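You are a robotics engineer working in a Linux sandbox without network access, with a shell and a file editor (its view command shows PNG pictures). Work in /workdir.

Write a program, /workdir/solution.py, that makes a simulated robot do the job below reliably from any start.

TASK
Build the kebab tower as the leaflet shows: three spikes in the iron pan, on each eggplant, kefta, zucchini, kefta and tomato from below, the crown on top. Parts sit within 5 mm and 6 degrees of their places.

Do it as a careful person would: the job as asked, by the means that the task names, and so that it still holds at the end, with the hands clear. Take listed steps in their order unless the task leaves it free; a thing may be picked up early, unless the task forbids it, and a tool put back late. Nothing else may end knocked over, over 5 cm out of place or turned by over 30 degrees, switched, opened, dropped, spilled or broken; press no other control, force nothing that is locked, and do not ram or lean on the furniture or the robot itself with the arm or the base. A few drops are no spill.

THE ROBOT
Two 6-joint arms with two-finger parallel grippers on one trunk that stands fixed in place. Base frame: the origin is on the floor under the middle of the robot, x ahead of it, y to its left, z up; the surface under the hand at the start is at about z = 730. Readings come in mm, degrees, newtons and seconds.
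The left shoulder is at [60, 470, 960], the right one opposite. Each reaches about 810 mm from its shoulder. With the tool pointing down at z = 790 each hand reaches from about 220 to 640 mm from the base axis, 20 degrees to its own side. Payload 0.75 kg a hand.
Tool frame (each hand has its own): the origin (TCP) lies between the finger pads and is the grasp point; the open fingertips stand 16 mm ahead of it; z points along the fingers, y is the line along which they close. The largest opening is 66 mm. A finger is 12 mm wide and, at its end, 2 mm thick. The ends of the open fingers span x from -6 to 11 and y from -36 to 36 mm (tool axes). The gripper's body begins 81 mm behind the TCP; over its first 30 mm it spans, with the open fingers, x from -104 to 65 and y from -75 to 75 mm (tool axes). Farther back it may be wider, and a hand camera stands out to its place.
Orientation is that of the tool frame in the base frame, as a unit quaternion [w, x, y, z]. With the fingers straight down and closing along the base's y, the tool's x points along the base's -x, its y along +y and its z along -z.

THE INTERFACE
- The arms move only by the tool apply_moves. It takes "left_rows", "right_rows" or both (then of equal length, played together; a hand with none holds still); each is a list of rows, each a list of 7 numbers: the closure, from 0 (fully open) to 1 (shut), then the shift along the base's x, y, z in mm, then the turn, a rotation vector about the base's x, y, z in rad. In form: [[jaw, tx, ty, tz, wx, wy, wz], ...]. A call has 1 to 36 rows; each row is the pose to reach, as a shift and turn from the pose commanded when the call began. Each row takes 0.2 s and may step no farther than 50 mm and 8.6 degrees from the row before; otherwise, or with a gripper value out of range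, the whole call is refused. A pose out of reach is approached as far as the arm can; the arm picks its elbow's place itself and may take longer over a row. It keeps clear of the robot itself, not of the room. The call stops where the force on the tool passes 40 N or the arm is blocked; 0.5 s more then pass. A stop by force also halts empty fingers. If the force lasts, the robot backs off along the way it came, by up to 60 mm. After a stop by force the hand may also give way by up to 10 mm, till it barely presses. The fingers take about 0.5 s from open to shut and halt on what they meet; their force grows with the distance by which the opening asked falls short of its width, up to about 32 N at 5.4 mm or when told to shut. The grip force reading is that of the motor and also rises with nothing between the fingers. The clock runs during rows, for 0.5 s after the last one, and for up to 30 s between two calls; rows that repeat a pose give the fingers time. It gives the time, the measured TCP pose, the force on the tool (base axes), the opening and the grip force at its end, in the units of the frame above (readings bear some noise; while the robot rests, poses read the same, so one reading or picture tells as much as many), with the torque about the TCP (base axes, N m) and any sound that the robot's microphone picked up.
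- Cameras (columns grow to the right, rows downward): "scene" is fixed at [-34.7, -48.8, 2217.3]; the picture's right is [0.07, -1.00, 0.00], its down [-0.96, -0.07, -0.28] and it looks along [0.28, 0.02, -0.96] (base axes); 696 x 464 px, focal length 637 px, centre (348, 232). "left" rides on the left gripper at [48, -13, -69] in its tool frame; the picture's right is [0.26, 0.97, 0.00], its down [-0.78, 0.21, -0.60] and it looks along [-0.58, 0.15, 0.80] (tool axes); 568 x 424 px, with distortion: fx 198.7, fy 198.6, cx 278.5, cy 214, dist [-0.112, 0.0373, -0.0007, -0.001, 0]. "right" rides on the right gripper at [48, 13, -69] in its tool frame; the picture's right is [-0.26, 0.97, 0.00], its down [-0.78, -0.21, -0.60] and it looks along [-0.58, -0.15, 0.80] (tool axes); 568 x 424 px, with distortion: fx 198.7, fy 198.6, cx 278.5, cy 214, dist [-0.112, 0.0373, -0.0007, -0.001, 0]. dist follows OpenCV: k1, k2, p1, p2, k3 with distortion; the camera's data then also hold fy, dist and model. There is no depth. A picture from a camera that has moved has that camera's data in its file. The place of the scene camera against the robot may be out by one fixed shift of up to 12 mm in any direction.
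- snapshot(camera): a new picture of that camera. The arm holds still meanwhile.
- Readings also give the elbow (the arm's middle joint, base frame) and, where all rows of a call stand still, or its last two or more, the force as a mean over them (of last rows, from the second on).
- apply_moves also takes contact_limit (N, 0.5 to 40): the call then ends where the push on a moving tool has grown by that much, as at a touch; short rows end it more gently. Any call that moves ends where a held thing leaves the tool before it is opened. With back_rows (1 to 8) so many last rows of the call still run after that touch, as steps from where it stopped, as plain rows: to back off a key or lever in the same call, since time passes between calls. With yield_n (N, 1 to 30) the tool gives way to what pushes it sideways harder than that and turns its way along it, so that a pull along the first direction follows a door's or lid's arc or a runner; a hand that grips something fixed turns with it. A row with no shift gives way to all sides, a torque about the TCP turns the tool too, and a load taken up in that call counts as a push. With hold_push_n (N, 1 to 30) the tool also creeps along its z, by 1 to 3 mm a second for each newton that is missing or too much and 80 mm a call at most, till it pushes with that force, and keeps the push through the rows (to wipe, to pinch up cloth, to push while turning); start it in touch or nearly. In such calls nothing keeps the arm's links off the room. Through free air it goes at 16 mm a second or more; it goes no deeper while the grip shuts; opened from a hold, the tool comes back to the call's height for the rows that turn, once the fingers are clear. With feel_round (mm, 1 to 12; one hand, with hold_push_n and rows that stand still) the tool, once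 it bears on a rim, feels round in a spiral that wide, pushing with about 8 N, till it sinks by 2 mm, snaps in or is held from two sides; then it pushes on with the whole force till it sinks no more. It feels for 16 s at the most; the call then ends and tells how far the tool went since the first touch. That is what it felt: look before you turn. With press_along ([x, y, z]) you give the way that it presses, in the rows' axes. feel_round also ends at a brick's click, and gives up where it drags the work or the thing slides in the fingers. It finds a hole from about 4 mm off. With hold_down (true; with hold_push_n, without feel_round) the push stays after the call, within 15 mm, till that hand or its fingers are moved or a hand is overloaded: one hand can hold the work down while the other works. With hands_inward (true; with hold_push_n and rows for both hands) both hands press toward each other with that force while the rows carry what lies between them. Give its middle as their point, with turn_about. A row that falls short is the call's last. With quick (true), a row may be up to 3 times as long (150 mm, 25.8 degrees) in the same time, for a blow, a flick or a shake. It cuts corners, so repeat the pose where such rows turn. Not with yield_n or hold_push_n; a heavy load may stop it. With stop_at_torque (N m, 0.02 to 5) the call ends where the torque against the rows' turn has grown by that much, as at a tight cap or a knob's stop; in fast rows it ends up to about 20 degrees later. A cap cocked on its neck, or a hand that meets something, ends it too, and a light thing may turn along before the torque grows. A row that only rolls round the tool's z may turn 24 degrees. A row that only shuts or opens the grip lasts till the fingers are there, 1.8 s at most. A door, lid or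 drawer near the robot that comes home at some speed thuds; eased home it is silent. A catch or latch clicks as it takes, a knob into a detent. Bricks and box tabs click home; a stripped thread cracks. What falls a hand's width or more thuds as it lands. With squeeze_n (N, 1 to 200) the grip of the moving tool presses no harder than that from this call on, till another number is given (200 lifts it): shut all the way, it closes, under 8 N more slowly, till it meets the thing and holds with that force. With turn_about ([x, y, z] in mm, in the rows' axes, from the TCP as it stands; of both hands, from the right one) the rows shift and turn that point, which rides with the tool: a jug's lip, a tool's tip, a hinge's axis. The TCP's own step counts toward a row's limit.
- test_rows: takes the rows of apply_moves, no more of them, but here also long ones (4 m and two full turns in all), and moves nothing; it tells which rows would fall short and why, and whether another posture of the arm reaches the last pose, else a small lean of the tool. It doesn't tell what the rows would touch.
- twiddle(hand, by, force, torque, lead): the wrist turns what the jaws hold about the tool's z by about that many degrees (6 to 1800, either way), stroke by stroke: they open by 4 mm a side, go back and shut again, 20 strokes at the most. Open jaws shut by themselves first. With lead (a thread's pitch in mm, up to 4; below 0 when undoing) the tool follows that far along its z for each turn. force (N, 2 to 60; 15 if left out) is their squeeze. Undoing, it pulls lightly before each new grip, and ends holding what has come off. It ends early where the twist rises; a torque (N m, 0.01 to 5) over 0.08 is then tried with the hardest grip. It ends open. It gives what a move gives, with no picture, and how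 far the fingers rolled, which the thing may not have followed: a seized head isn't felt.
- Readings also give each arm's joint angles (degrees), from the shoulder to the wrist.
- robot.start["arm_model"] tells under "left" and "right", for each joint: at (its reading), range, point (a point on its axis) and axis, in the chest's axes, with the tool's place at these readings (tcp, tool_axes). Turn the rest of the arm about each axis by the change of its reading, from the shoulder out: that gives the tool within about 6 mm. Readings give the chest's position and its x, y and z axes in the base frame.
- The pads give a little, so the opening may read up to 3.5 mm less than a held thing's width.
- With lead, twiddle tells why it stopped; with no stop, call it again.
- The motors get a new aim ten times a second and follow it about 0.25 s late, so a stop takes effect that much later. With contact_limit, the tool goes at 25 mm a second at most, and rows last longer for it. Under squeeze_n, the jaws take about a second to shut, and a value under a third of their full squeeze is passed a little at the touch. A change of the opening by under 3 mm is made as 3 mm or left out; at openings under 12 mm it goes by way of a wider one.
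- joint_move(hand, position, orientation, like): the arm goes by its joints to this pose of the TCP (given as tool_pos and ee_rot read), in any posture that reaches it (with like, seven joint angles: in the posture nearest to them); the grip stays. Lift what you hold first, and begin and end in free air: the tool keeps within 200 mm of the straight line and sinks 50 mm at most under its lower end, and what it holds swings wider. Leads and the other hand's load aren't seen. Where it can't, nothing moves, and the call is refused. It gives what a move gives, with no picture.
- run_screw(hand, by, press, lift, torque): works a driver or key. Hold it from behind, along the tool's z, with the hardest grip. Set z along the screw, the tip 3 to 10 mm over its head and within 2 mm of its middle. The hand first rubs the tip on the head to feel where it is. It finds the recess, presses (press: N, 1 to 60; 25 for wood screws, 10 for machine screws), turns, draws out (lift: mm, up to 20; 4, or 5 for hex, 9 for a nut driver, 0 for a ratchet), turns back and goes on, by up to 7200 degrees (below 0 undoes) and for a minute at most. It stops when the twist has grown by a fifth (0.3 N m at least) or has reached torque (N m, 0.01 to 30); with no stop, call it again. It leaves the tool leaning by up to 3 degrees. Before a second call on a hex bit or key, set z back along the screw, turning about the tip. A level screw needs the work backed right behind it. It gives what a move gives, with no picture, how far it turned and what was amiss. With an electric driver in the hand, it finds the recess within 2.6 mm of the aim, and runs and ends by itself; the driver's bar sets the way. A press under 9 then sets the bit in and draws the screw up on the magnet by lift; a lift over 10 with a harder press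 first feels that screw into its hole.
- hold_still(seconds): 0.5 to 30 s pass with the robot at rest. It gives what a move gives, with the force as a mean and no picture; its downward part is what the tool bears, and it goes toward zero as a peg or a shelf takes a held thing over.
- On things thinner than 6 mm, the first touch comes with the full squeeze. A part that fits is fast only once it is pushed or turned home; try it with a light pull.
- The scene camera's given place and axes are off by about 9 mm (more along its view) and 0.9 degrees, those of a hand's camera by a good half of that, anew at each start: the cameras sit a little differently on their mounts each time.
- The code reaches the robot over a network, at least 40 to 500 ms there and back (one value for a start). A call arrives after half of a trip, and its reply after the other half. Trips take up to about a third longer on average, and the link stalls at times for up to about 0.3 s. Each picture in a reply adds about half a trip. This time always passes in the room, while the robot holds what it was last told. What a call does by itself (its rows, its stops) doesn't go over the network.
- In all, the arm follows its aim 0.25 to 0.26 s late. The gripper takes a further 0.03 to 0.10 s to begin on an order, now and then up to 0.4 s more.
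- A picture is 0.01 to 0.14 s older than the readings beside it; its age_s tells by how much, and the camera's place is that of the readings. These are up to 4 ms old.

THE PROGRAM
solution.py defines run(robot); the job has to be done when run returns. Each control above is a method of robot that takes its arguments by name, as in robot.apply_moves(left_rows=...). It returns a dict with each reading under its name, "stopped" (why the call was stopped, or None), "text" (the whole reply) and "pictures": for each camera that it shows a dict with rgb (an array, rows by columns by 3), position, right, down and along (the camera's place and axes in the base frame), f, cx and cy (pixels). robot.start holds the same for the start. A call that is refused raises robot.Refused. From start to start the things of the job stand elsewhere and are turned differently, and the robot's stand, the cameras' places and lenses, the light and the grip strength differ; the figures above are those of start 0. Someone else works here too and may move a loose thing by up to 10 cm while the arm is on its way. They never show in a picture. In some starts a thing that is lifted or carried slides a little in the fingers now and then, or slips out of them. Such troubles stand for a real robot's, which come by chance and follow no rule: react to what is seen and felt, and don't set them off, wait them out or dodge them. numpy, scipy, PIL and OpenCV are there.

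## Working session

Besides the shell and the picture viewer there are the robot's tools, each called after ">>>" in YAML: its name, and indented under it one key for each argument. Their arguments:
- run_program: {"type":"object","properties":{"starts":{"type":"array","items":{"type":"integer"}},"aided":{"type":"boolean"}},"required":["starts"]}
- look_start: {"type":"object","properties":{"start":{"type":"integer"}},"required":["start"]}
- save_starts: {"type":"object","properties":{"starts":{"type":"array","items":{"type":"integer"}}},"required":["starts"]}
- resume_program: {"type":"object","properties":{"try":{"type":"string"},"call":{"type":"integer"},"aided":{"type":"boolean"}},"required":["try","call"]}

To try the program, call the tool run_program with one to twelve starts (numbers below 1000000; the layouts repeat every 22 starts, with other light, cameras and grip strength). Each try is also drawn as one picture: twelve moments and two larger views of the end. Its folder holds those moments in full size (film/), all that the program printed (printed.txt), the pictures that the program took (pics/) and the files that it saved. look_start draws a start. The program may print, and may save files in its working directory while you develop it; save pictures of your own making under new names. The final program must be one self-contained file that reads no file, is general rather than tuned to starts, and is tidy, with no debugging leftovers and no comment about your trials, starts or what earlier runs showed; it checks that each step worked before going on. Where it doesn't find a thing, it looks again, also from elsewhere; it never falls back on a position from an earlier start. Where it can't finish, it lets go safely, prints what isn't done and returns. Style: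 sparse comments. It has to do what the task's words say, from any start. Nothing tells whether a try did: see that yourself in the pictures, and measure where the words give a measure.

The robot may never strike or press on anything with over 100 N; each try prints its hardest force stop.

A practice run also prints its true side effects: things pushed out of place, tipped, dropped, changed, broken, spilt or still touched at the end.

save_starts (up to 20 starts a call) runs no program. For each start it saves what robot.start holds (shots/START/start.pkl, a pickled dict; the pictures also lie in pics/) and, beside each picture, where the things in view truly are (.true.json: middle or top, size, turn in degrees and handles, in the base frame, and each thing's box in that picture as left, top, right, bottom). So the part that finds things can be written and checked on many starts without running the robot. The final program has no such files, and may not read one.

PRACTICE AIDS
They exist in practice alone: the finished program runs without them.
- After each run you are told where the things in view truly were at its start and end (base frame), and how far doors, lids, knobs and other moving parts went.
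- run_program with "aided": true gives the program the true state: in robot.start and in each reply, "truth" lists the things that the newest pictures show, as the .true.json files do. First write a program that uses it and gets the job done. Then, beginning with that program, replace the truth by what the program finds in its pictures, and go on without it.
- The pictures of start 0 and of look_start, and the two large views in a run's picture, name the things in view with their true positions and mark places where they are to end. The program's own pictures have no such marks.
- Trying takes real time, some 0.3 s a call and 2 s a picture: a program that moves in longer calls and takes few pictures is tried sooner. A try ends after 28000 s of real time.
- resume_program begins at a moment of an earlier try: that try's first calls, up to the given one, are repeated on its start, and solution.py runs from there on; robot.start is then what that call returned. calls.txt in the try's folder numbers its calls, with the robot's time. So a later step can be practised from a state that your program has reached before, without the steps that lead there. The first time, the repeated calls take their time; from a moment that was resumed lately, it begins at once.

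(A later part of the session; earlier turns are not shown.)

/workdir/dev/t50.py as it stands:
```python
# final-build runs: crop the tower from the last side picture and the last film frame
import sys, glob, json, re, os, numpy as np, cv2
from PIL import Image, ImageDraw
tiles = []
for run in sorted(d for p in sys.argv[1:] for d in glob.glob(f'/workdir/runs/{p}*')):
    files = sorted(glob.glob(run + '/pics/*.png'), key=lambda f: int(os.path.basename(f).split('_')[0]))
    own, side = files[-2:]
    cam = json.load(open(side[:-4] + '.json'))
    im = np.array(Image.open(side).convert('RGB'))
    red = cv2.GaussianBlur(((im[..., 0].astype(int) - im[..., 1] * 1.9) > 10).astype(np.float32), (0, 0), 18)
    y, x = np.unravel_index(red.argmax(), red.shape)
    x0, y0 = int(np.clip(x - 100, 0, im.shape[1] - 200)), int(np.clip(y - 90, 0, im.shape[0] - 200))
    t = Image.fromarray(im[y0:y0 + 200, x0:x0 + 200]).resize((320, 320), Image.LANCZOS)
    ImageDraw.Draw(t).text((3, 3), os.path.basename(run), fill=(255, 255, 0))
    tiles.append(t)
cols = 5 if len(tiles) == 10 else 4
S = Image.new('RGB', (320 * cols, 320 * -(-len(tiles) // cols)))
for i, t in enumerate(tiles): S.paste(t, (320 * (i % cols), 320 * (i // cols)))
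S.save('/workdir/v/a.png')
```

>>> run_program:
  starts: [49,59,60,61,62,63,64,65,66,67,68,69]

```text
start 49: the program ran to its end; ended at 1047 s after 483 calls; force stops 0; side effects: none; picture: runs/035_start49/film.png
truly, at the start (base frame, mm): iron drip pan middle [539.0, -3.0, 745.0], turned -86.0 degrees; steel spike middle [486.0, -172.0, 820.0], turned -88.0 degrees; steel spike middle [488.0, -227.0, 820.0], turned -88.0 degrees; steel spike middle [491.0, -282.0, 820.0], turned -88.0 degrees; eggplant round middle [301.0, 281.0, 741.0], turned -29.0 degrees; eggplant round middle [313.0, 74.0, 741.0], turned 109.0 degrees; eggplant round middle [603.0, 438.0, 741.0], turned -39.0 degrees; kefta patty middle [282.0, -138.0, 747.0], turned -38.0 degrees; kefta patty middle [282.0, -262.0, 750.0], turned -141.0 degrees; kefta patty middle [279.0, -335.0, 750.0], turned -152.0 degrees; zucchini round middle [390.0, 354.0, 748.0], turned 72.0 degrees; zucchini round middle [508.0, 333.0, 748.0], turned -41.0 degrees; zucchini round middle [269.0, -13.0, 740.0], turned 83.0 degrees; kefta patty middle [337.0, -30.0, 742.0], turned 171.0 degrees; kefta patty middle [384.0, -319.0, 750.0], turned -74.0 degrees; kefta patty middle [645.0, -316.0, 742.0], turned 159.0 degrees
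truly, at the end (base frame, mm): iron drip pan middle [539.0, -3.0, 745.0], turned -86.0 degrees; eggplant round middle [588.0, 0.0, 781.0], turned -159.0 degrees; eggplant round middle [517.0, -49.0, 781.0], turned 96.0 degrees; eggplant round middle [512.0, 39.0, 781.0], turned -121.0 degrees; kefta patty middle [516.0, -49.0, 804.0], turned -88.0 degrees; kefta patty middle [518.0, -47.0, 848.0], turned 106.0 degrees; kefta patty middle [589.0, 1.0, 848.0], turned 72.0 degrees; zucchini round middle [589.0, -1.0, 826.0], turned -76.0 degrees; zucchini round middle [512.0, 39.0, 826.0], turned -124.0 degrees; zucchini round middle [517.0, -49.0, 826.0], turned -6.0 degrees; kefta patty middle [512.0, 38.0, 804.0], turned 172.0 degrees; kefta patty middle [511.0, 38.0, 848.0], turned -176.0 degrees; kefta patty middle [588.0, 0.0, 804.0], turned -116.0 degrees; small tomato middle [588.0, 1.0, 875.0], turned 47.0 degrees; small tomato middle [516.0, -48.0, 875.0], turned -33.0 degrees; small tomato middle [511.0, 39.0, 875.0], turned -56.0 degrees
The tower is built.

start 59: the program ran to its end; ended at 1074 s after 532 calls; force stops 0; side effects: none; picture: runs/035_start59/film.png
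truly, at the start (base frame, mm): iron drip pan middle [530.0, -40.0, 745.0], turned -90.0 degrees; steel spike middle [635.0, -196.0, 820.0], turned -100.0 degrees; steel spike middle [626.0, -250.0, 820.0], turned -100.0 degrees; steel spike middle [616.0, -304.0, 820.0], turned -100.0 degrees; eggplant round middle [693.0, 395.0, 741.0], turned -44.0 degrees; eggplant round middle [322.0, 176.0, 741.0], turned -138.0 degrees; eggplant round middle [676.0, 94.0, 741.0], turned 175.0 degrees; kefta patty middle [377.0, -263.0, 750.0], turned 36.0 degrees; kefta patty middle [506.0, -282.0, 750.0], turned 76.0 degrees; kefta patty middle [397.0, -366.0, 750.0], turned 81.0 degrees; zucchini round middle [560.0, 243.0, 748.0], turned 163.0 degrees; zucchini round middle [682.0, 170.0, 740.0], turned 160.0 degrees; zucchini round middle [423.0, 97.0, 748.0], turned 152.0 degrees; kefta patty middle [327.0, -163.0, 742.0], turned 134.0 degrees; kefta patty middle [491.0, -480.0, 742.0], turned 2.0 degrees; kefta patty middle [382.0, -490.0, 742.0], turned -12.0 degrees
truly, at the end (base frame, mm): iron drip pan middle [530.0, -40.0, 745.0], turned -90.0 degrees; steel spike middle [505.0, 3.0, 826.0], turned -39.0 degrees; eggplant round middle [504.0, 3.0, 781.0], turned -134.0 degrees; eggplant round middle [579.0, -40.0, 781.0], turned -149.0 degrees; eggplant round middle [504.0, -84.0, 781.0], turned 173.0 degrees; kefta patty middle [504.0, -83.0, 848.0], turned 138.0 degrees; kefta patty middle [504.0, -84.0, 804.0], turned 154.0 degrees; kefta patty middle [579.0, -41.0, 848.0], turned 15.0 degrees; zucchini round middle [505.0, 3.0, 826.0], turned 175.0 degrees; zucchini round middle [505.0, -83.0, 826.0], turned 149.0 degrees; zucchini round middle [580.0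, -40.0, 826.0], turned 159.0 degrees; kefta patty middle [505.0, 4.0, 804.0], turned 150.0 degrees; kefta patty middle [579.0, -40.0, 804.0], turned 147.0 degrees; kefta patty middle [504.0, 4.0, 848.0], turned 126.0 degrees; small tomato middle [580.0, -40.0, 875.0], turned 135.0 degrees; small tomato middle [505.0, 3.0, 875.0], turned 139.0 degrees
Trying again, since the tomato can't reach its place as it is held.
The tower is built.

start 60: the program ran to its end; ended at 1064 s after 532 calls; force stops 0; side effects: none; picture: runs/035_start60/film.png
truly, at the start (base frame, mm): iron drip pan middle [405.0, -28.0, 745.0], turned -176.0 degrees; steel spike middle [575.0, -134.0, 820.0], turned -83.0 degrees; steel spike middle [582.0, -188.0, 820.0], turned -83.0 degrees; steel spike middle [589.0, -243.0, 820.0], turned -83.0 degrees; eggplant round middle [353.0, 126.0, 747.0], turned 138.0 degrees; eggplant round middle [474.0, 158.0, 749.0], turned -4.0 degrees; eggplant round middle [561.0, 315.0, 749.0], turned 51.0 degrees; kefta patty middle [577.0, -334.0, 742.0], turned -89.0 degrees; kefta patty middle [351.0, -495.0, 742.0], turned -155.0 degrees; kefta patty middle [395.0, -372.0, 750.0], turned 85.0 degrees; zucchini round middle [364.0, 247.0, 748.0], turned -74.0 degrees; zucchini round middle [675.0, 181.0, 740.0], turned -170.0 degrees; zucchini round middle [499.0, 392.0, 740.0], turned 121.0 degrees; kefta patty middle [426.0, -288.0, 750.0], turned 91.0 degrees; kefta patty middle [695.0, -269.0, 742.0], turned -167.0 degrees; kefta patty middle [332.0, -172.0, 746.0], turned 38.0 degrees
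truly, at the end (base frame, mm): iron drip pan middle [405.0, -28.0, 745.0], turned -176.0 degrees; steel spike middle [447.0, 0.0, 826.0], turned -34.0 degrees; steel spike middle [360.0, -6.0, 826.0], turned -23.0 degrees; steel spike middle [409.0, -78.0, 826.0], turned -51.0 degrees; eggplant round middle [408.0, -78.0, 781.0], turned -176.0 degrees; eggplant round middle [447.0, 0.0, 781.0], turned -94.0 degrees; eggplant round middle [360.0, -6.0, 781.0], turned -14.0 degrees; kefta patty middle [361.0, -5.0, 804.0], turned -107.0 degrees; kefta patty middle [446.0, 0.0, 848.0], turned 128.0 degrees; kefta patty middle [361.0, -6.0, 848.0], turned 26.0 degrees; zucchini round middle [448.0, 0.0, 826.0], turned 154.0 degrees; zucchini round middle [408.0, -77.0, 826.0], turned 178.0 degrees; zucchini round middle [361.0, -5.0, 826.0], turned 29.0 degrees; kefta patty middle [408.0, -78.0, 848.0], turned 32.0 degrees; kefta patty middle [409.0, -78.0, 804.0], turned -107.0 degrees; kefta patty middle [447.0, 1.0, 804.0], turned 28.0 degrees
Trying again, since this grip does not suit the eggplant as it lies.
Trying again, since the place for the tomato is not to be made out.
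The tower is built.

start 61: the program ran to its end; ended at 1220 s after 538 calls; force stops 0; side effects: none; picture: runs/035_start61/film.png
truly, at the start (base frame, mm): iron drip pan middle [585.0, -42.0, 745.0], turned 174.0 degrees; steel spike middle [624.0, -200.0, 820.0], turned -78.0 degrees; steel spike middle [636.0, -253.0, 820.0], turned -78.0 degrees; steel spike middle [648.0, -307.0, 820.0], turned -78.0 degrees; eggplant round middle [334.0, 298.0, 741.0], turned -137.0 degrees; eggplant round middle [405.0, 215.0, 749.0], turned -23.0 degrees; eggplant round middle [453.0, 109.0, 749.0], turned 94.0 degrees; kefta patty middle [392.0, -273.0, 750.0], turned 64.0 degrees; kefta patty middle [449.0, -496.0, 742.0], turned 57.0 degrees; kefta patty middle [365.0, -505.0, 742.0], turned 75.0 degrees; zucchini round middle [344.0, 380.0, 740.0], turned 131.0 degrees; zucchini round middle [610.0, 341.0, 746.0], turned 122.0 degrees; zucchini round middle [650.0, 127.0, 740.0], turned -145.0 degrees; kefta patty middle [420.0, -47.0, 742.0], turned 146.0 degrees; kefta patty middle [477.0, -366.0, 750.0], turned 82.0 degrees; kefta patty middle [314.0, -338.0, 742.0], turned 174.0 degrees
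truly, at the end (base frame, mm): iron drip pan middle [585.0, -42.0, 745.0], turned 174.0 degrees; steel spike middle [544.0, -12.0, 826.0], turned -35.0 degrees; eggplant round middle [580.0, -92.0, 781.0], turned -101.0 degrees; eggplant round middle [544.0, -13.0, 781.0], turned 57.0 degrees; eggplant round middle [631.0, -22.0, 781.0], turned 51.0 degrees; kefta patty middle [545.0, -12.0, 804.0], turned -26.0 degrees; kefta patty middle [632.0, -21.0, 804.0], turned -153.0 degrees; kefta patty middle [631.0, -21.0, 848.0], turned -129.0 degrees; zucchini round middle [580.0, -92.0, 826.0], turned -13.0 degrees; zucchini round middle [631.0, -21.0, 826.0], turned -18.0 degrees; zucchini round middle [545.0, -13.0, 826.0], turned -163.0 degrees; kefta patty middle [581.0, -92.0, 804.0], turned 80.0 degrees; kefta patty middle [580.0, -93.0, 848.0], turned 4.0 degrees; kefta patty middle [545.0, -12.0, 848.0], turned 72.0 degrees; small tomato middle [543.0, -12.0, 875.0], turned -159.0 degrees; small tomato middle [630.0, -22.0, 875.0], turned 20.0 degrees
The tower is built.

start 62: the program ran to its end; ended at 932 s after 462 calls; force stops 0; side effects: none; picture: runs/035_start62/film.png
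truly, at the start (base frame, mm): iron drip pan middle [454.0, 13.0, 745.0], turned 2.0 degrees; steel spike middle [575.0, -162.0, 820.0], turned -70.0 degrees; steel spike middle [594.0, -214.0, 820.0], turned -70.0 degrees; steel spike middle [613.0, -265.0, 820.0], turned -70.0 degrees; eggplant round middle [412.0, 430.0, 741.0], turned -147.0 degrees; eggplant round middle [286.0, 310.0, 741.0], turned 84.0 degrees; eggplant round middle [625.0, 296.0, 741.0], turned -2.0 degrees; kefta patty middle [328.0, -249.0, 750.0], turned -66.0 degrees; kefta patty middle [341.0, -452.0, 742.0], turned -138.0 degrees; kefta patty middle [462.0, -470.0, 742.0], turned 168.0 degrees; zucchini round middle [505.0, 435.0, 740.0], turned 149.0 degrees; zucchini round middle [628.0, 383.0, 740.0], turned 114.0 degrees; zucchini round middle [303.0, 62.0, 740.0], turned 78.0 degrees; kefta patty middle [471.0, -132.0, 750.0], turned 13.0 degrees; kefta patty middle [494.0, -362.0, 748.0], turned -4.0 degrees; kefta patty middle [327.0, -331.0, 750.0], turned 60.0 degrees
truly, at the end (base frame, mm): iron drip pan middle [454.0, 13.0, 745.0], turned 2.0 degrees; eggplant round middle [499.0, -11.0, 781.0], turned 94.0 degrees; eggplant round middle [412.0, -14.0, 781.0], turned -156.0 degrees; eggplant round middle [453.0, 63.0, 781.0], turned -14.0 degrees; kefta patty middle [412.0, -15.0, 848.0], turned 54.0 degrees; kefta patty middle [452.0, 62.0, 848.0], turned 13.0 degrees; kefta patty middle [499.0, -10.0, 804.0], turned -19.0 degrees; zucchini round middle [413.0, -14.0, 826.0], turned 41.0 degrees; zucchini round middle [452.0, 63.0, 826.0], turned 84.0 degrees; zucchini round middle [498.0, -11.0, 826.0], turned 120.0 degrees; kefta patty middle [411.0, -15.0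, 804.0], turned -12.0 degrees; kefta patty middle [452.0, 62.0, 804.0], turned 55.0 degrees; kefta patty middle [498.0, -12.0, 848.0], turned -17.0 degrees; small tomato middle [499.0, -11.0, 875.0], turned 3.0 degrees; small tomato middle [411.0, -15.0, 875.0], turned 53.0 degrees; small tomato middle [452.0, 63.0, 875.0], turned 57.0 degrees
The tower is built.

start 63: the program ran to its end; ended at 1104 s after 520 calls; force stops 0; side effects: none; picture: runs/035_start63/film.png
truly, at the start (base frame, mm): iron drip pan middle [480.0, -90.0, 745.0], turned -90.0 degrees; steel spike middle [605.0, -279.0, 820.0], turned -99.0 degrees; steel spike middle [596.0, -333.0, 820.0], turned -99.0 degrees; steel spike middle [588.0, -388.0, 820.0], turned -99.0 degrees; eggplant round middle [290.0, 151.0, 745.0], turned -142.0 degrees; eggplant round middle [624.0, 239.0, 741.0], turned 160.0 degrees; eggplant round middle [323.0, 75.0, 749.0], turned -8.0 degrees; kefta patty middle [449.0, -226.0, 750.0], turned -2.0 degrees; kefta patty middle [623.0, -118.0, 742.0], turned -100.0 degrees; kefta patty middle [451.0, -295.0, 750.0], turned -156.0 degrees; zucchini round middle [320.0, -47.0, 740.0], turned 24.0 degrees; zucchini round middle [497.0, 55.0, 748.0], turned -156.0 degrees; zucchini round middle [604.0, 104.0, 740.0], turned 90.0 degrees; kefta patty middle [340.0, -547.0, 742.0], turned -100.0 degrees; kefta patty middle [276.0, -346.0, 742.0], turned -33.0 degrees; kefta patty middle [443.0, -543.0, 742.0], turned -16.0 degrees
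truly, at the end (base frame, mm): iron drip pan middle [480.0, -90.0, 745.0], turned -90.0 degrees; steel spike middle [455.0, -47.0, 826.0], turned -56.0 degrees; eggplant round middle [454.0, -133.0, 781.0], turned 135.0 degrees; eggplant round middle [455.0, -46.0, 781.0], turned 154.0 degrees; eggplant round middle [530.0, -90.0, 781.0], turned -21.0 degrees; kefta patty middle [530.0, -91.0, 804.0], turned -16.0 degrees; kefta patty middle [454.0, -134.0, 804.0], turned -75.0 degrees; kefta patty middle [455.0, -47.0, 804.0], turned -91.0 degrees; zucchini round middle [529.0, -91.0, 826.0], turned 59.0 degrees; zucchini round middle [455.0, -132.0, 826.0], turned -137.0 degrees; zucchini round middle [455.0, -47.0, 826.0], turned 72.0 degrees; kefta patty middle [454.0, -46.0, 848.0], turned 95.0 degrees; kefta patty middle [530.0, -91.0, 848.0], turned -118.0 degrees; kefta patty middle [454.0, -134.0, 848.0], turned 114.0 degrees; small tomato middle [455.0, -46.0, 875.0], turned 142.0 degrees; small tomato middle [455.0, -133.0, 875.0], turned -97.0 degrees
Trying again, since the crown is not where it was.
The tower is built.

start 64: the program ran to its end; ended at 1123 s after 543 calls; force stops 0; side effects: none; picture: runs/035_start64/film.png
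truly, at the start (base frame, mm): iron drip pan middle [449.0, -103.0, 745.0], turned -91.0 degrees; steel spike middle [544.0, -257.0, 820.0], turned -96.0 degrees; steel spike middle [539.0, -312.0, 820.0], turned -96.0 degrees; steel spike middle [533.0, -367.0, 820.0], turned -96.0 degrees; eggplant round middle [427.0, 293.0, 748.0], turned 2.0 degrees; eggplant round middle [279.0, 202.0, 741.0], turned 144.0 degrees; eggplant round middle [644.0, 247.0, 741.0], turned 142.0 degrees; kefta patty middle [372.0, -562.0, 742.0], turned -86.0 degrees; kefta patty middle [648.0, -337.0, 742.0], turned 49.0 degrees; kefta patty middle [370.0, -487.0, 747.0], turned 79.0 degrees; zucchini round middle [591.0, 336.0, 740.0], turned -43.0 degrees; zucchini round middle [489.0, 155.0, 748.0], turned -91.0 degrees; zucchini round middle [293.0, -8.0, 740.0], turned 131.0 degrees; kefta patty middle [446.0, -309.0, 750.0], turned 173.0 degrees; kefta patty middle [297.0, -169.0, 742.0], turned 91.0 degrees; kefta patty middle [474.0, -452.0, 750.0], turned -63.0 degrees
truly, at the end (base frame, mm): iron drip pan middle [449.0, -103.0, 745.0], turned -91.0 degrees; steel spike middle [425.0, -59.0, 826.0], turned -65.0 degrees; eggplant round middle [424.0, -146.0, 781.0], turned -106.0 degrees; eggplant round middle [500.0, -104.0, 781.0], turned 161.0 degrees; eggplant round middle [424.0, -59.0, 781.0], turned 113.0 degrees; kefta patty middle [499.0, -103.0, 848.0], turned 87.0 degrees; kefta patty middle [424.0, -146.0, 804.0], turned 104.0 degrees; kefta patty middle [425.0, -58.0, 848.0], turned -123.0 degrees; zucchini round middle [424.0, -60.0, 826.0], turned -115.0 degrees; zucchini round middle [423.0, -146.0, 826.0], turned -178.0 degrees; zucchini round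 middle [499.0, -104.0, 826.0], turned 106.0 degrees; kefta patty middle [499.0, -104.0, 804.0], turned -179.0 degrees; kefta patty middle [425.0, -59.0, 804.0], turned 97.0 degrees; kefta patty middle [422.0, -146.0, 848.0], turned 2.0 degrees; small tomato middle [424.0, -58.0, 875.0], turned -9.0 degrees; small tomato middle [498.0, -104.0, 875.0], turned 130.0 degrees
Trying again, since the place for the tomato is not to be made out.
The tower is built.

start 65: the program ran to its end; ended at 1095 s after 503 calls; force stops 0; side effects: none; picture: runs/035_start65/film.png
truly, at the start (base frame, mm): iron drip pan middle [508.0, -3.0, 745.0], turned -93.0 degrees; steel spike middle [549.0, -167.0, 820.0], turned -73.0 degrees; steel spike middle [564.0, -220.0, 820.0], turned -73.0 degrees; steel spike middle [580.0, -273.0, 820.0], turned -73.0 degrees; eggplant round middle [354.0, 394.0, 747.0], turned -119.0 degrees; eggplant round middle [430.0, 263.0, 749.0], turned 161.0 degrees; eggplant round middle [276.0, 299.0, 741.0], turned -73.0 degrees; kefta patty middle [278.0, -91.0, 742.0], turned 121.0 degrees; kefta patty middle [337.0, -243.0, 750.0], turned 156.0 degrees; kefta patty middle [405.0, -298.0, 750.0], turned -152.0 degrees; zucchini round middle [468.0, 421.0, 740.0], turned -130.0 degrees; zucchini round middle [350.0, 93.0, 740.0], turned 83.0 degrees; zucchini round middle [596.0, 388.0, 740.0], turned 126.0 degrees; kefta patty middle [467.0, -381.0, 747.0], turned 160.0 degrees; kefta patty middle [298.0, -4.0, 742.0], turned -30.0 degrees; kefta patty middle [272.0, -333.0, 745.0], turned -33.0 degrees
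truly, at the end (base frame, mm): iron drip pan middle [508.0, -3.0, 745.0], turned -93.0 degrees; eggplant round middle [480.0, -45.0, 781.0], turned 111.0 degrees; eggplant round middle [559.0, -5.0, 781.0], turned -138.0 degrees; eggplant round middle [485.0, 43.0, 781.0], turned 42.0 degrees; kefta patty middle [485.0, 41.0, 804.0], turned 163.0 degrees; kefta patty middle [557.0, -4.0, 848.0], turned -83.0 degrees; kefta patty middle [481.0, -44.0, 848.0], turned -39.0 degrees; zucchini round middle [558.0, -6.0, 826.0], turned 86.0 degrees; zucchini round middle [480.0, -45.0, 826.0], turned 64.0 degrees; zucchini round middle [484.0, 42.0, 826.0], turned 97.0 degrees; kefta patty middle [557.0, -4.0, 804.0], turned -120.0 degrees; kefta patty middle [480.0, -44.0, 804.0], turned -6.0 degrees; kefta patty middle [484.0, 42.0, 848.0], turned -177.0 degrees; small tomato middle [484.0, 42.0, 875.0], turned -131.0 degrees; small tomato middle [480.0, -44.0, 875.0], turned 174.0 degrees; small tomato middle [557.0, -5.0, 875.0], turned -31.0 degrees
Trying again, since the crown is not where it was.
The tower is built.

start 66: the program ran to its end; ended at 1028 s after 479 calls; force stops 0; side effects: none; picture: runs/035_start66/film.png
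truly, at the start (base frame, mm): iron drip pan middle [496.0, 6.0, 745.0], turned -81.0 degrees; steel spike middle [571.0, -156.0, 820.0], turned -81.0 degrees; steel spike middle [579.0, -210.0, 820.0], turned -81.0 degrees; steel spike middle [588.0, -265.0, 820.0], turned -81.0 degrees; eggplant round middle [303.0, 396.0, 746.0], turned 58.0 degrees; eggplant round middle [320.0, 110.0, 741.0], turned -89.0 degrees; eggplant round middle [365.0, 247.0, 749.0], turned 28.0 degrees; kefta patty middle [293.0, -132.0, 746.0], turned 128.0 degrees; kefta patty middle [352.0, -449.0, 742.0], turned 75.0 degrees; kefta patty middle [333.0, -47.0, 742.0], turned -134.0 degrees; zucchini round middle [479.0, 328.0, 748.0], turned -91.0 degrees; zucchini round middle [635.0, 355.0, 740.0], turned -5.0 degrees; zucchini round middle [278.0, 25.0, 740.0], turned 161.0 degrees; kefta patty middle [269.0, -271.0, 742.0], turned 27.0 degrees; kefta patty middle [473.0, -423.0, 742.0], turned -164.0 degrees; kefta patty middle [342.0, -338.0, 750.0], turned -169.0 degrees
truly, at the end (base frame, mm): iron drip pan middle [496.0, 6.0, 745.0], turned -81.0 degrees; eggplant round middle [464.0, 45.0, 781.0], turned -107.0 degrees; eggplant round middle [478.0, -42.0, 781.0], turned -96.0 degrees; eggplant round middle [546.0, 13.0, 781.0], turned 82.0 degrees; kefta patty middle [545.0, 13.0, 804.0], turned -178.0 degrees; kefta patty middle [546.0, 13.0, 848.0], turned -21.0 degrees; kefta patty middle [464.0, 46.0, 804.0], turned -127.0 degrees; zucchini round middle [545.0, 13.0, 826.0], turned 136.0 degrees; zucchini round middle [464.0, 45.0, 826.0], turned -46.0 degrees; zucchini round middle [477.0, -41.0, 826.0], turned 120.0 degrees; kefta patty middle [477.0, -41.0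, 848.0], turned -87.0 degrees; kefta patty middle [477.0, -42.0, 804.0], turned 154.0 degrees; kefta patty middle [466.0, 44.0, 848.0], turned 88.0 degrees; small tomato middle [477.0, -41.0, 875.0], turned 70.0 degrees; small tomato middle [545.0, 13.0, 875.0], turned -17.0 degrees; small tomato middle [464.0, 44.0, 875.0], turned -97.0 degrees
Trying again, since this grip does not suit the eggplant as it lies.
The tower is built.

start 67: the program ran to its end; ended at 959 s after 447 calls; force stops 0; side effects: none; picture: runs/035_start67/film.png
truly, at the start (base frame, mm): iron drip pan middle [479.0, 25.0, 745.0], turned -89.0 degrees; steel spike middle [543.0, -139.0, 820.0], turned -99.0 degrees; steel spike middle [535.0, -193.0, 820.0], turned -99.0 degrees; steel spike middle [527.0, -247.0, 820.0], turned -99.0 degrees; eggplant round middle [273.0, 401.0, 741.0], turned -132.0 degrees; eggplant round middle [366.0, 238.0, 749.0], turned 97.0 degrees; eggplant round middle [536.0, 263.0, 749.0], turned 41.0 degrees; kefta patty middle [429.0, -313.0, 750.0], turned -3.0 degrees; kefta patty middle [364.0, -460.0, 742.0], turned -84.0 degrees; kefta patty middle [711.0, -237.0, 742.0], turned 138.0 degrees; zucchini round middle [682.0, 311.0, 740.0], turned -46.0 degrees; zucchini round middle [270.0, 238.0, 740.0], turned -172.0 degrees; zucchini round middle [323.0, 87.0, 740.0], turned 173.0 degrees; kefta patty middle [293.0, 2.0, 742.0], turned 11.0 degrees; kefta patty middle [322.0, -67.0, 742.0], turned -77.0 degrees; kefta patty middle [465.0, -440.0, 742.0], turned -145.0 degrees
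truly, at the end (base frame, mm): iron drip pan middle [479.0, 25.0, 745.0], turned -89.0 degrees; eggplant round middle [453.0, -18.0, 781.0], turned 1.0 degrees; eggplant round middle [530.0, 25.0, 781.0], turned -62.0 degrees; eggplant round middle [454.0, 69.0, 781.0], turned 54.0 degrees; kefta patty middle [453.0, -19.0, 804.0], turned -71.0 degrees; kefta patty middle [453.0, 69.0, 848.0], turned -150.0 degrees; kefta patty middle [530.0, 26.0, 848.0], turned 174.0 degrees; zucchini round middle [529.0, 25.0, 826.0], turned -93.0 degrees; zucchini round middle [453.0, 69.0, 826.0], turned -62.0 degrees; zucchini round middle [454.0, -19.0, 826.0], turned 156.0 degrees; kefta patty middle [528.0, 27.0, 804.0], turned 59.0 degrees; kefta patty middle [454.0, 69.0, 804.0], turned -70.0 degrees; kefta patty middle [455.0, -18.0, 848.0], turned 166.0 degrees; small tomato middle [529.0, 27.0, 875.0], turned 165.0 degrees; small tomato middle [454.0, 69.0, 875.0], turned 58.0 degrees; small tomato middle [454.0, -19.0, 875.0], turned 98.0 degrees
Trying again, since this grip does not suit the eggplant as it lies.
The tower is built.

start 68: the program ran to its end; ended at 940 s after 466 calls; force stops 0; side effects: none; picture: runs/035_start68/film.png
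truly, at the start (base frame, mm): iron drip pan middle [480.0, 10.0, 745.0], turned -90.0 degrees; steel spike middle [567.0, -148.0, 820.0], turned -98.0 degrees; steel spike middle [560.0, -202.0, 820.0], turned -98.0 degrees; steel spike middle [553.0, -257.0, 820.0], turned -98.0 degrees; eggplant round middle [420.0, 223.0, 749.0], turned -175.0 degrees; eggplant round middle [326.0, 174.0, 741.0], turned 4.0 degrees; eggplant round middle [330.0, -21.0, 741.0], turned 43.0 degrees; kefta patty middle [327.0, 71.0, 742.0], turned 97.0 degrees; kefta patty middle [297.0, -273.0, 748.0], turned 151.0 degrees; kefta patty middle [396.0, -384.0, 746.0], turned -4.0 degrees; zucchini round middle [635.0, 98.0, 740.0], turned -109.0 degrees; zucchini round middle [497.0, 269.0, 748.0], turned 28.0 degrees; zucchini round middle [473.0, 440.0, 740.0], turned 77.0 degrees; kefta patty middle [267.0, -184.0, 742.0], turned 81.0 degrees; kefta patty middle [484.0, -271.0, 747.0], turned 155.0 degrees; small tomato middle [287.0, 429.0, 745.0], turned 158.0 degrees
truly, at the end (base frame, mm): iron drip pan middle [480.0, 10.0, 745.0], turned -90.0 degrees; steel spike middle [455.0, 53.0, 826.0], turned -25.0 degrees; eggplant round middle [531.0, 10.0, 781.0], turned -144.0 degrees; eggplant round middle [456.0, 54.0, 781.0], turned 99.0 degrees; eggplant round middle [456.0, -33.0, 781.0], turned -4.0 degrees; kefta patty middle [455.0, 54.0, 804.0], turned 163.0 degrees; kefta patty middle [531.0, 11.0, 848.0], turned 32.0 degrees; kefta patty middle [455.0, -34.0, 848.0], turned 131.0 degrees; zucchini round middle [530.0, 10.0, 826.0], turned -140.0 degrees; zucchini round middle [455.0, 54.0, 826.0], turned 46.0 degrees; zucchini round middle [455.0, -33.0, 826.0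], turned -62.0 degrees; kefta patty middle [454.0, 54.0, 848.0], turned -9.0 degrees; kefta patty middle [455.0, -33.0, 804.0], turned -15.0 degrees; kefta patty middle [530.0, 10.0, 804.0], turned -144.0 degrees; small tomato middle [455.0, -33.0, 875.0], turned 8.0 degrees; small tomato middle [530.0, 10.0, 875.0], turned -103.0 degrees
The tower is built.

start 69: the program ran to its end; ended at 962 s after 498 calls; force stops 0; side effects: none; picture: runs/035_start69/film.png
truly, at the start (base frame, mm): iron drip pan middle [553.0, 5.0, 745.0], turned -94.0 degrees; steel spike middle [588.0, -142.0, 820.0], turned -79.0 degrees; steel spike middle [598.0, -196.0, 820.0], turned -79.0 degrees; steel spike middle [608.0, -250.0, 820.0], turned -79.0 degrees; eggplant round middle [358.0, 58.0, 741.0], turned 112.0 degrees; eggplant round middle [506.0, 318.0, 749.0], turned 161.0 degrees; eggplant round middle [317.0, 312.0, 741.0], turned 75.0 degrees; kefta patty middle [340.0, -28.0, 742.0], turned 96.0 degrees; kefta patty middle [417.0, -451.0, 742.0], turned 141.0 degrees; kefta patty middle [347.0, -257.0, 748.0], turned -52.0 degrees; zucchini round middle [666.0, 147.0, 740.0], turned -180.0 degrees; zucchini round middle [614.0, 434.0, 740.0], turned -17.0 degrees; zucchini round middle [459.0, 151.0, 748.0], turned -57.0 degrees; kefta patty middle [479.0, -324.0, 750.0], turned -4.0 degrees; kefta patty middle [348.0, -102.0, 742.0], turned -144.0 degrees; kefta patty middle [544.0, -418.0, 742.0], turned 121.0 degrees
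truly, at the end (base frame, mm): iron drip pan middle [553.0, 5.0, 745.0], turned -94.0 degrees; eggplant round middle [523.0, -37.0, 781.0], turned 112.0 degrees; eggplant round middle [531.0, 49.0, 781.0], turned 65.0 degrees; eggplant round middle [602.0, 1.0, 781.0], turned -68.0 degrees; kefta patty middle [525.0, -37.0, 804.0], turned 48.0 degrees; kefta patty middle [603.0, 2.0, 848.0], turned 82.0 degrees; kefta patty middle [530.0, 50.0, 848.0], turned 159.0 degrees; zucchini round middle [524.0, -36.0, 826.0], turned -179.0 degrees; zucchini round middle [530.0, 50.0, 826.0], turned -100.0 degrees; zucchini round middle [603.0, 1.0, 826.0], turned -164.0 degrees; kefta patty middle [524.0, -37.0, 848.0], turned -65.0 degrees; kefta patty middle [531.0, 49.0, 804.0], turned -126.0 degrees; kefta patty middle [601.0, 1.0, 804.0], turned 99.0 degrees; small tomato middle [531.0, 50.0, 875.0], turned -33.0 degrees; small tomato middle [601.0, 1.0, 875.0], turned 51.0 degrees; small tomato middle [526.0, -37.0, 875.0], turned 6.0 degrees
The tower is built.
```

```bash
cd /workdir; python3 dev/t50.py 035; for s in 59 60 64; do echo == $s; ls runs/035_start$s/pics | grep png | sed 's/.png//' | tail -75 | tr '\n' ' '; echo; done
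```

```text
== 59
402_left 404_right 405_left 407_right 408_left 412_right 414_left 416_right 418_right 422_right 425_right 426_left 428_right 429_left 433_right 434_left 438_left 440_left 445_left 449_left 454_left 459_left 461_left 463_left 465_left 467_left 469_left 471_left 474_right 476_right 479_right 481_right 483_right 485_right 487_right 490_right 492_right 497_right 500_right 501_left 503_right 504_left 506_right 507_left 511_right 512_left 514_left 516_left 520_left 525_left 526_right 528_left 529_right 533_left 534_right 536_right 538_right 542_right 546_right 547_left 549_right 550_left 552_right 553_left 558_right 559_left 561_right 563_right 567_right 570_right 571_left 573_right 574_left 578_right 579_left 
== 60
407_right 408_left 410_right 411_left 415_right 416_left 419_left 421_left 425_left 429_left 430_right 432_left 433_right 435_left 436_right 440_left 441_right 444_left 446_left 450_left 454_left 455_right 457_left 458_right 460_left 461_right 466_left 472_left 476_left 478_left 480_left 482_left 484_left 486_left 488_left 492_right 494_right 496_right 498_right 500_right 502_right 504_right 507_left 510_left 514_left 517_left 518_right 520_left 521_right 523_left 524_right 526_left 527_right 531_left 532_right 534_left 536_left 540_left 546_left 547_right 549_left 550_right 552_left 553_right 557_left 558_right 560_right 562_right 566_right 571_right 572_left 574_right 575_left 579_right 580_left 
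== 64
421_right 422_left 426_right 427_left 429_right 432_right 436_right 439_right 440_left 442_right 443_left 447_right 448_left 450_left 452_left 457_left 461_left 462_right 464_left 465_right 467_left 468_right 473_left 478_left 483_left 485_left 487_left 489_left 491_left 493_left 495_left 498_right 500_right 502_right 505_right 507_right 509_right 511_right 514_left 516_left 520_left 524_left 525_right 527_left 528_right 532_left 533_right 535_left 537_left 541_left 545_left 546_right 549_left 550_right 552_left 553_right 555_left 556_right 558_left 559_right 561_left 562_right 566_left 567_right 570_right 572_right 576_right 582_right 583_left 585_right 586_left 588_right 589_left 593_right 594_left 
```

View /workdir/v/a.png

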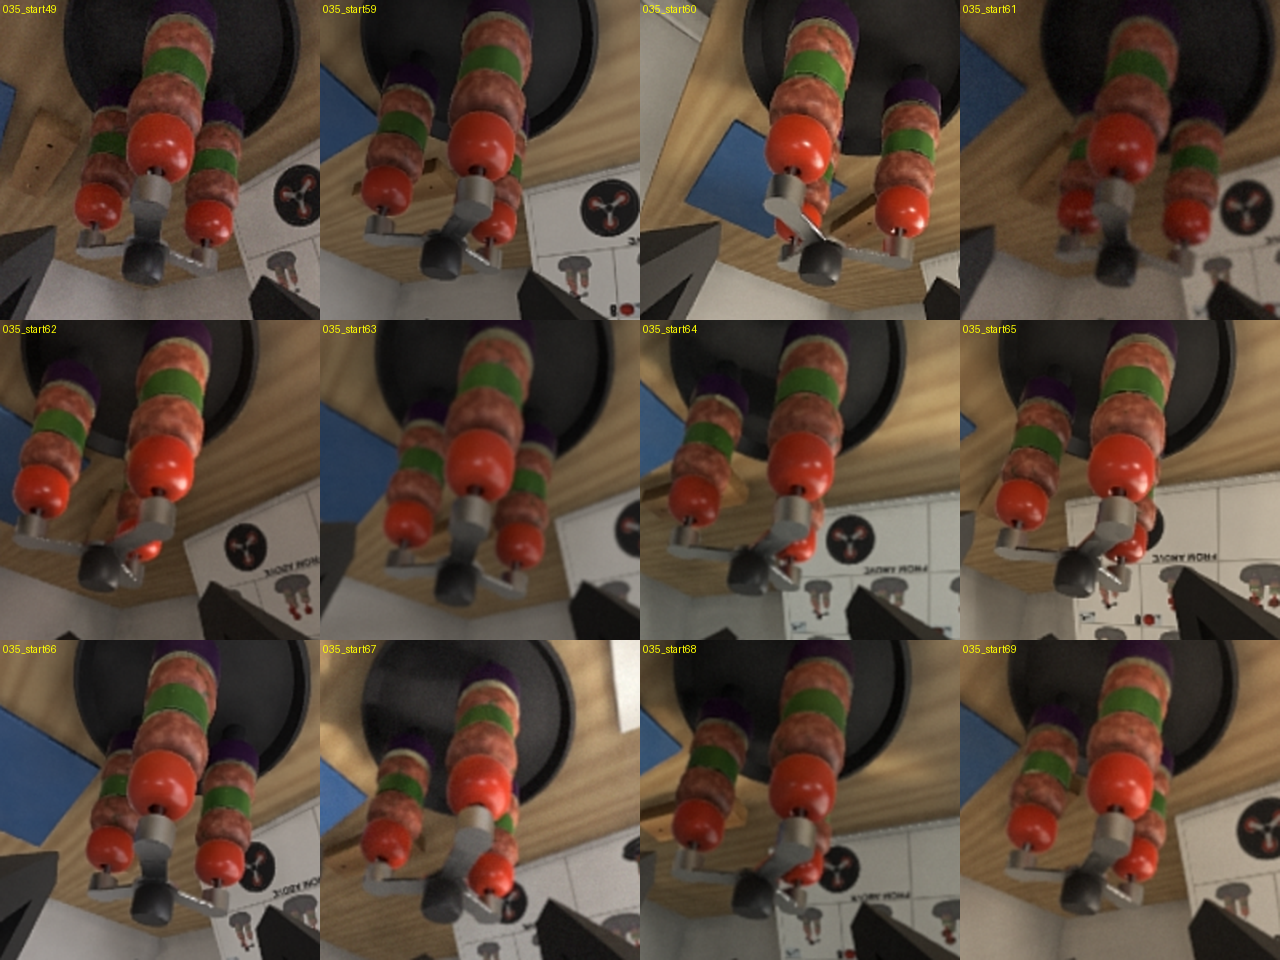

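```bash
cd /workdir; python3 - <<'E'
import glob,cv2,numpy as np,os,json
def tile(f):
    im=cv2.imread(f)[70:295,130:430]
    im=cv2.resize(im,(400,299),interpolation=cv2.INTER_CUBIC); cv2.putText(im,f[9:].replace('/pics',''),(4,14),0,0.5,(0,255,255),1); return im
rows=[[tile('runs/035_start%d/pics/%s.png'%(s,n)) for n in r] for s,r in ((60,('457_left','458_right','460_left','461_right')),(64,('464_left','465_right','467_left','468_right')),(59,('438_left','440_left','445_left','449_left')))]
cv2.imwrite('v/a.png',np.vstack([np.hstack(r) for r in rows]))
E
```

```text
(no output)
```

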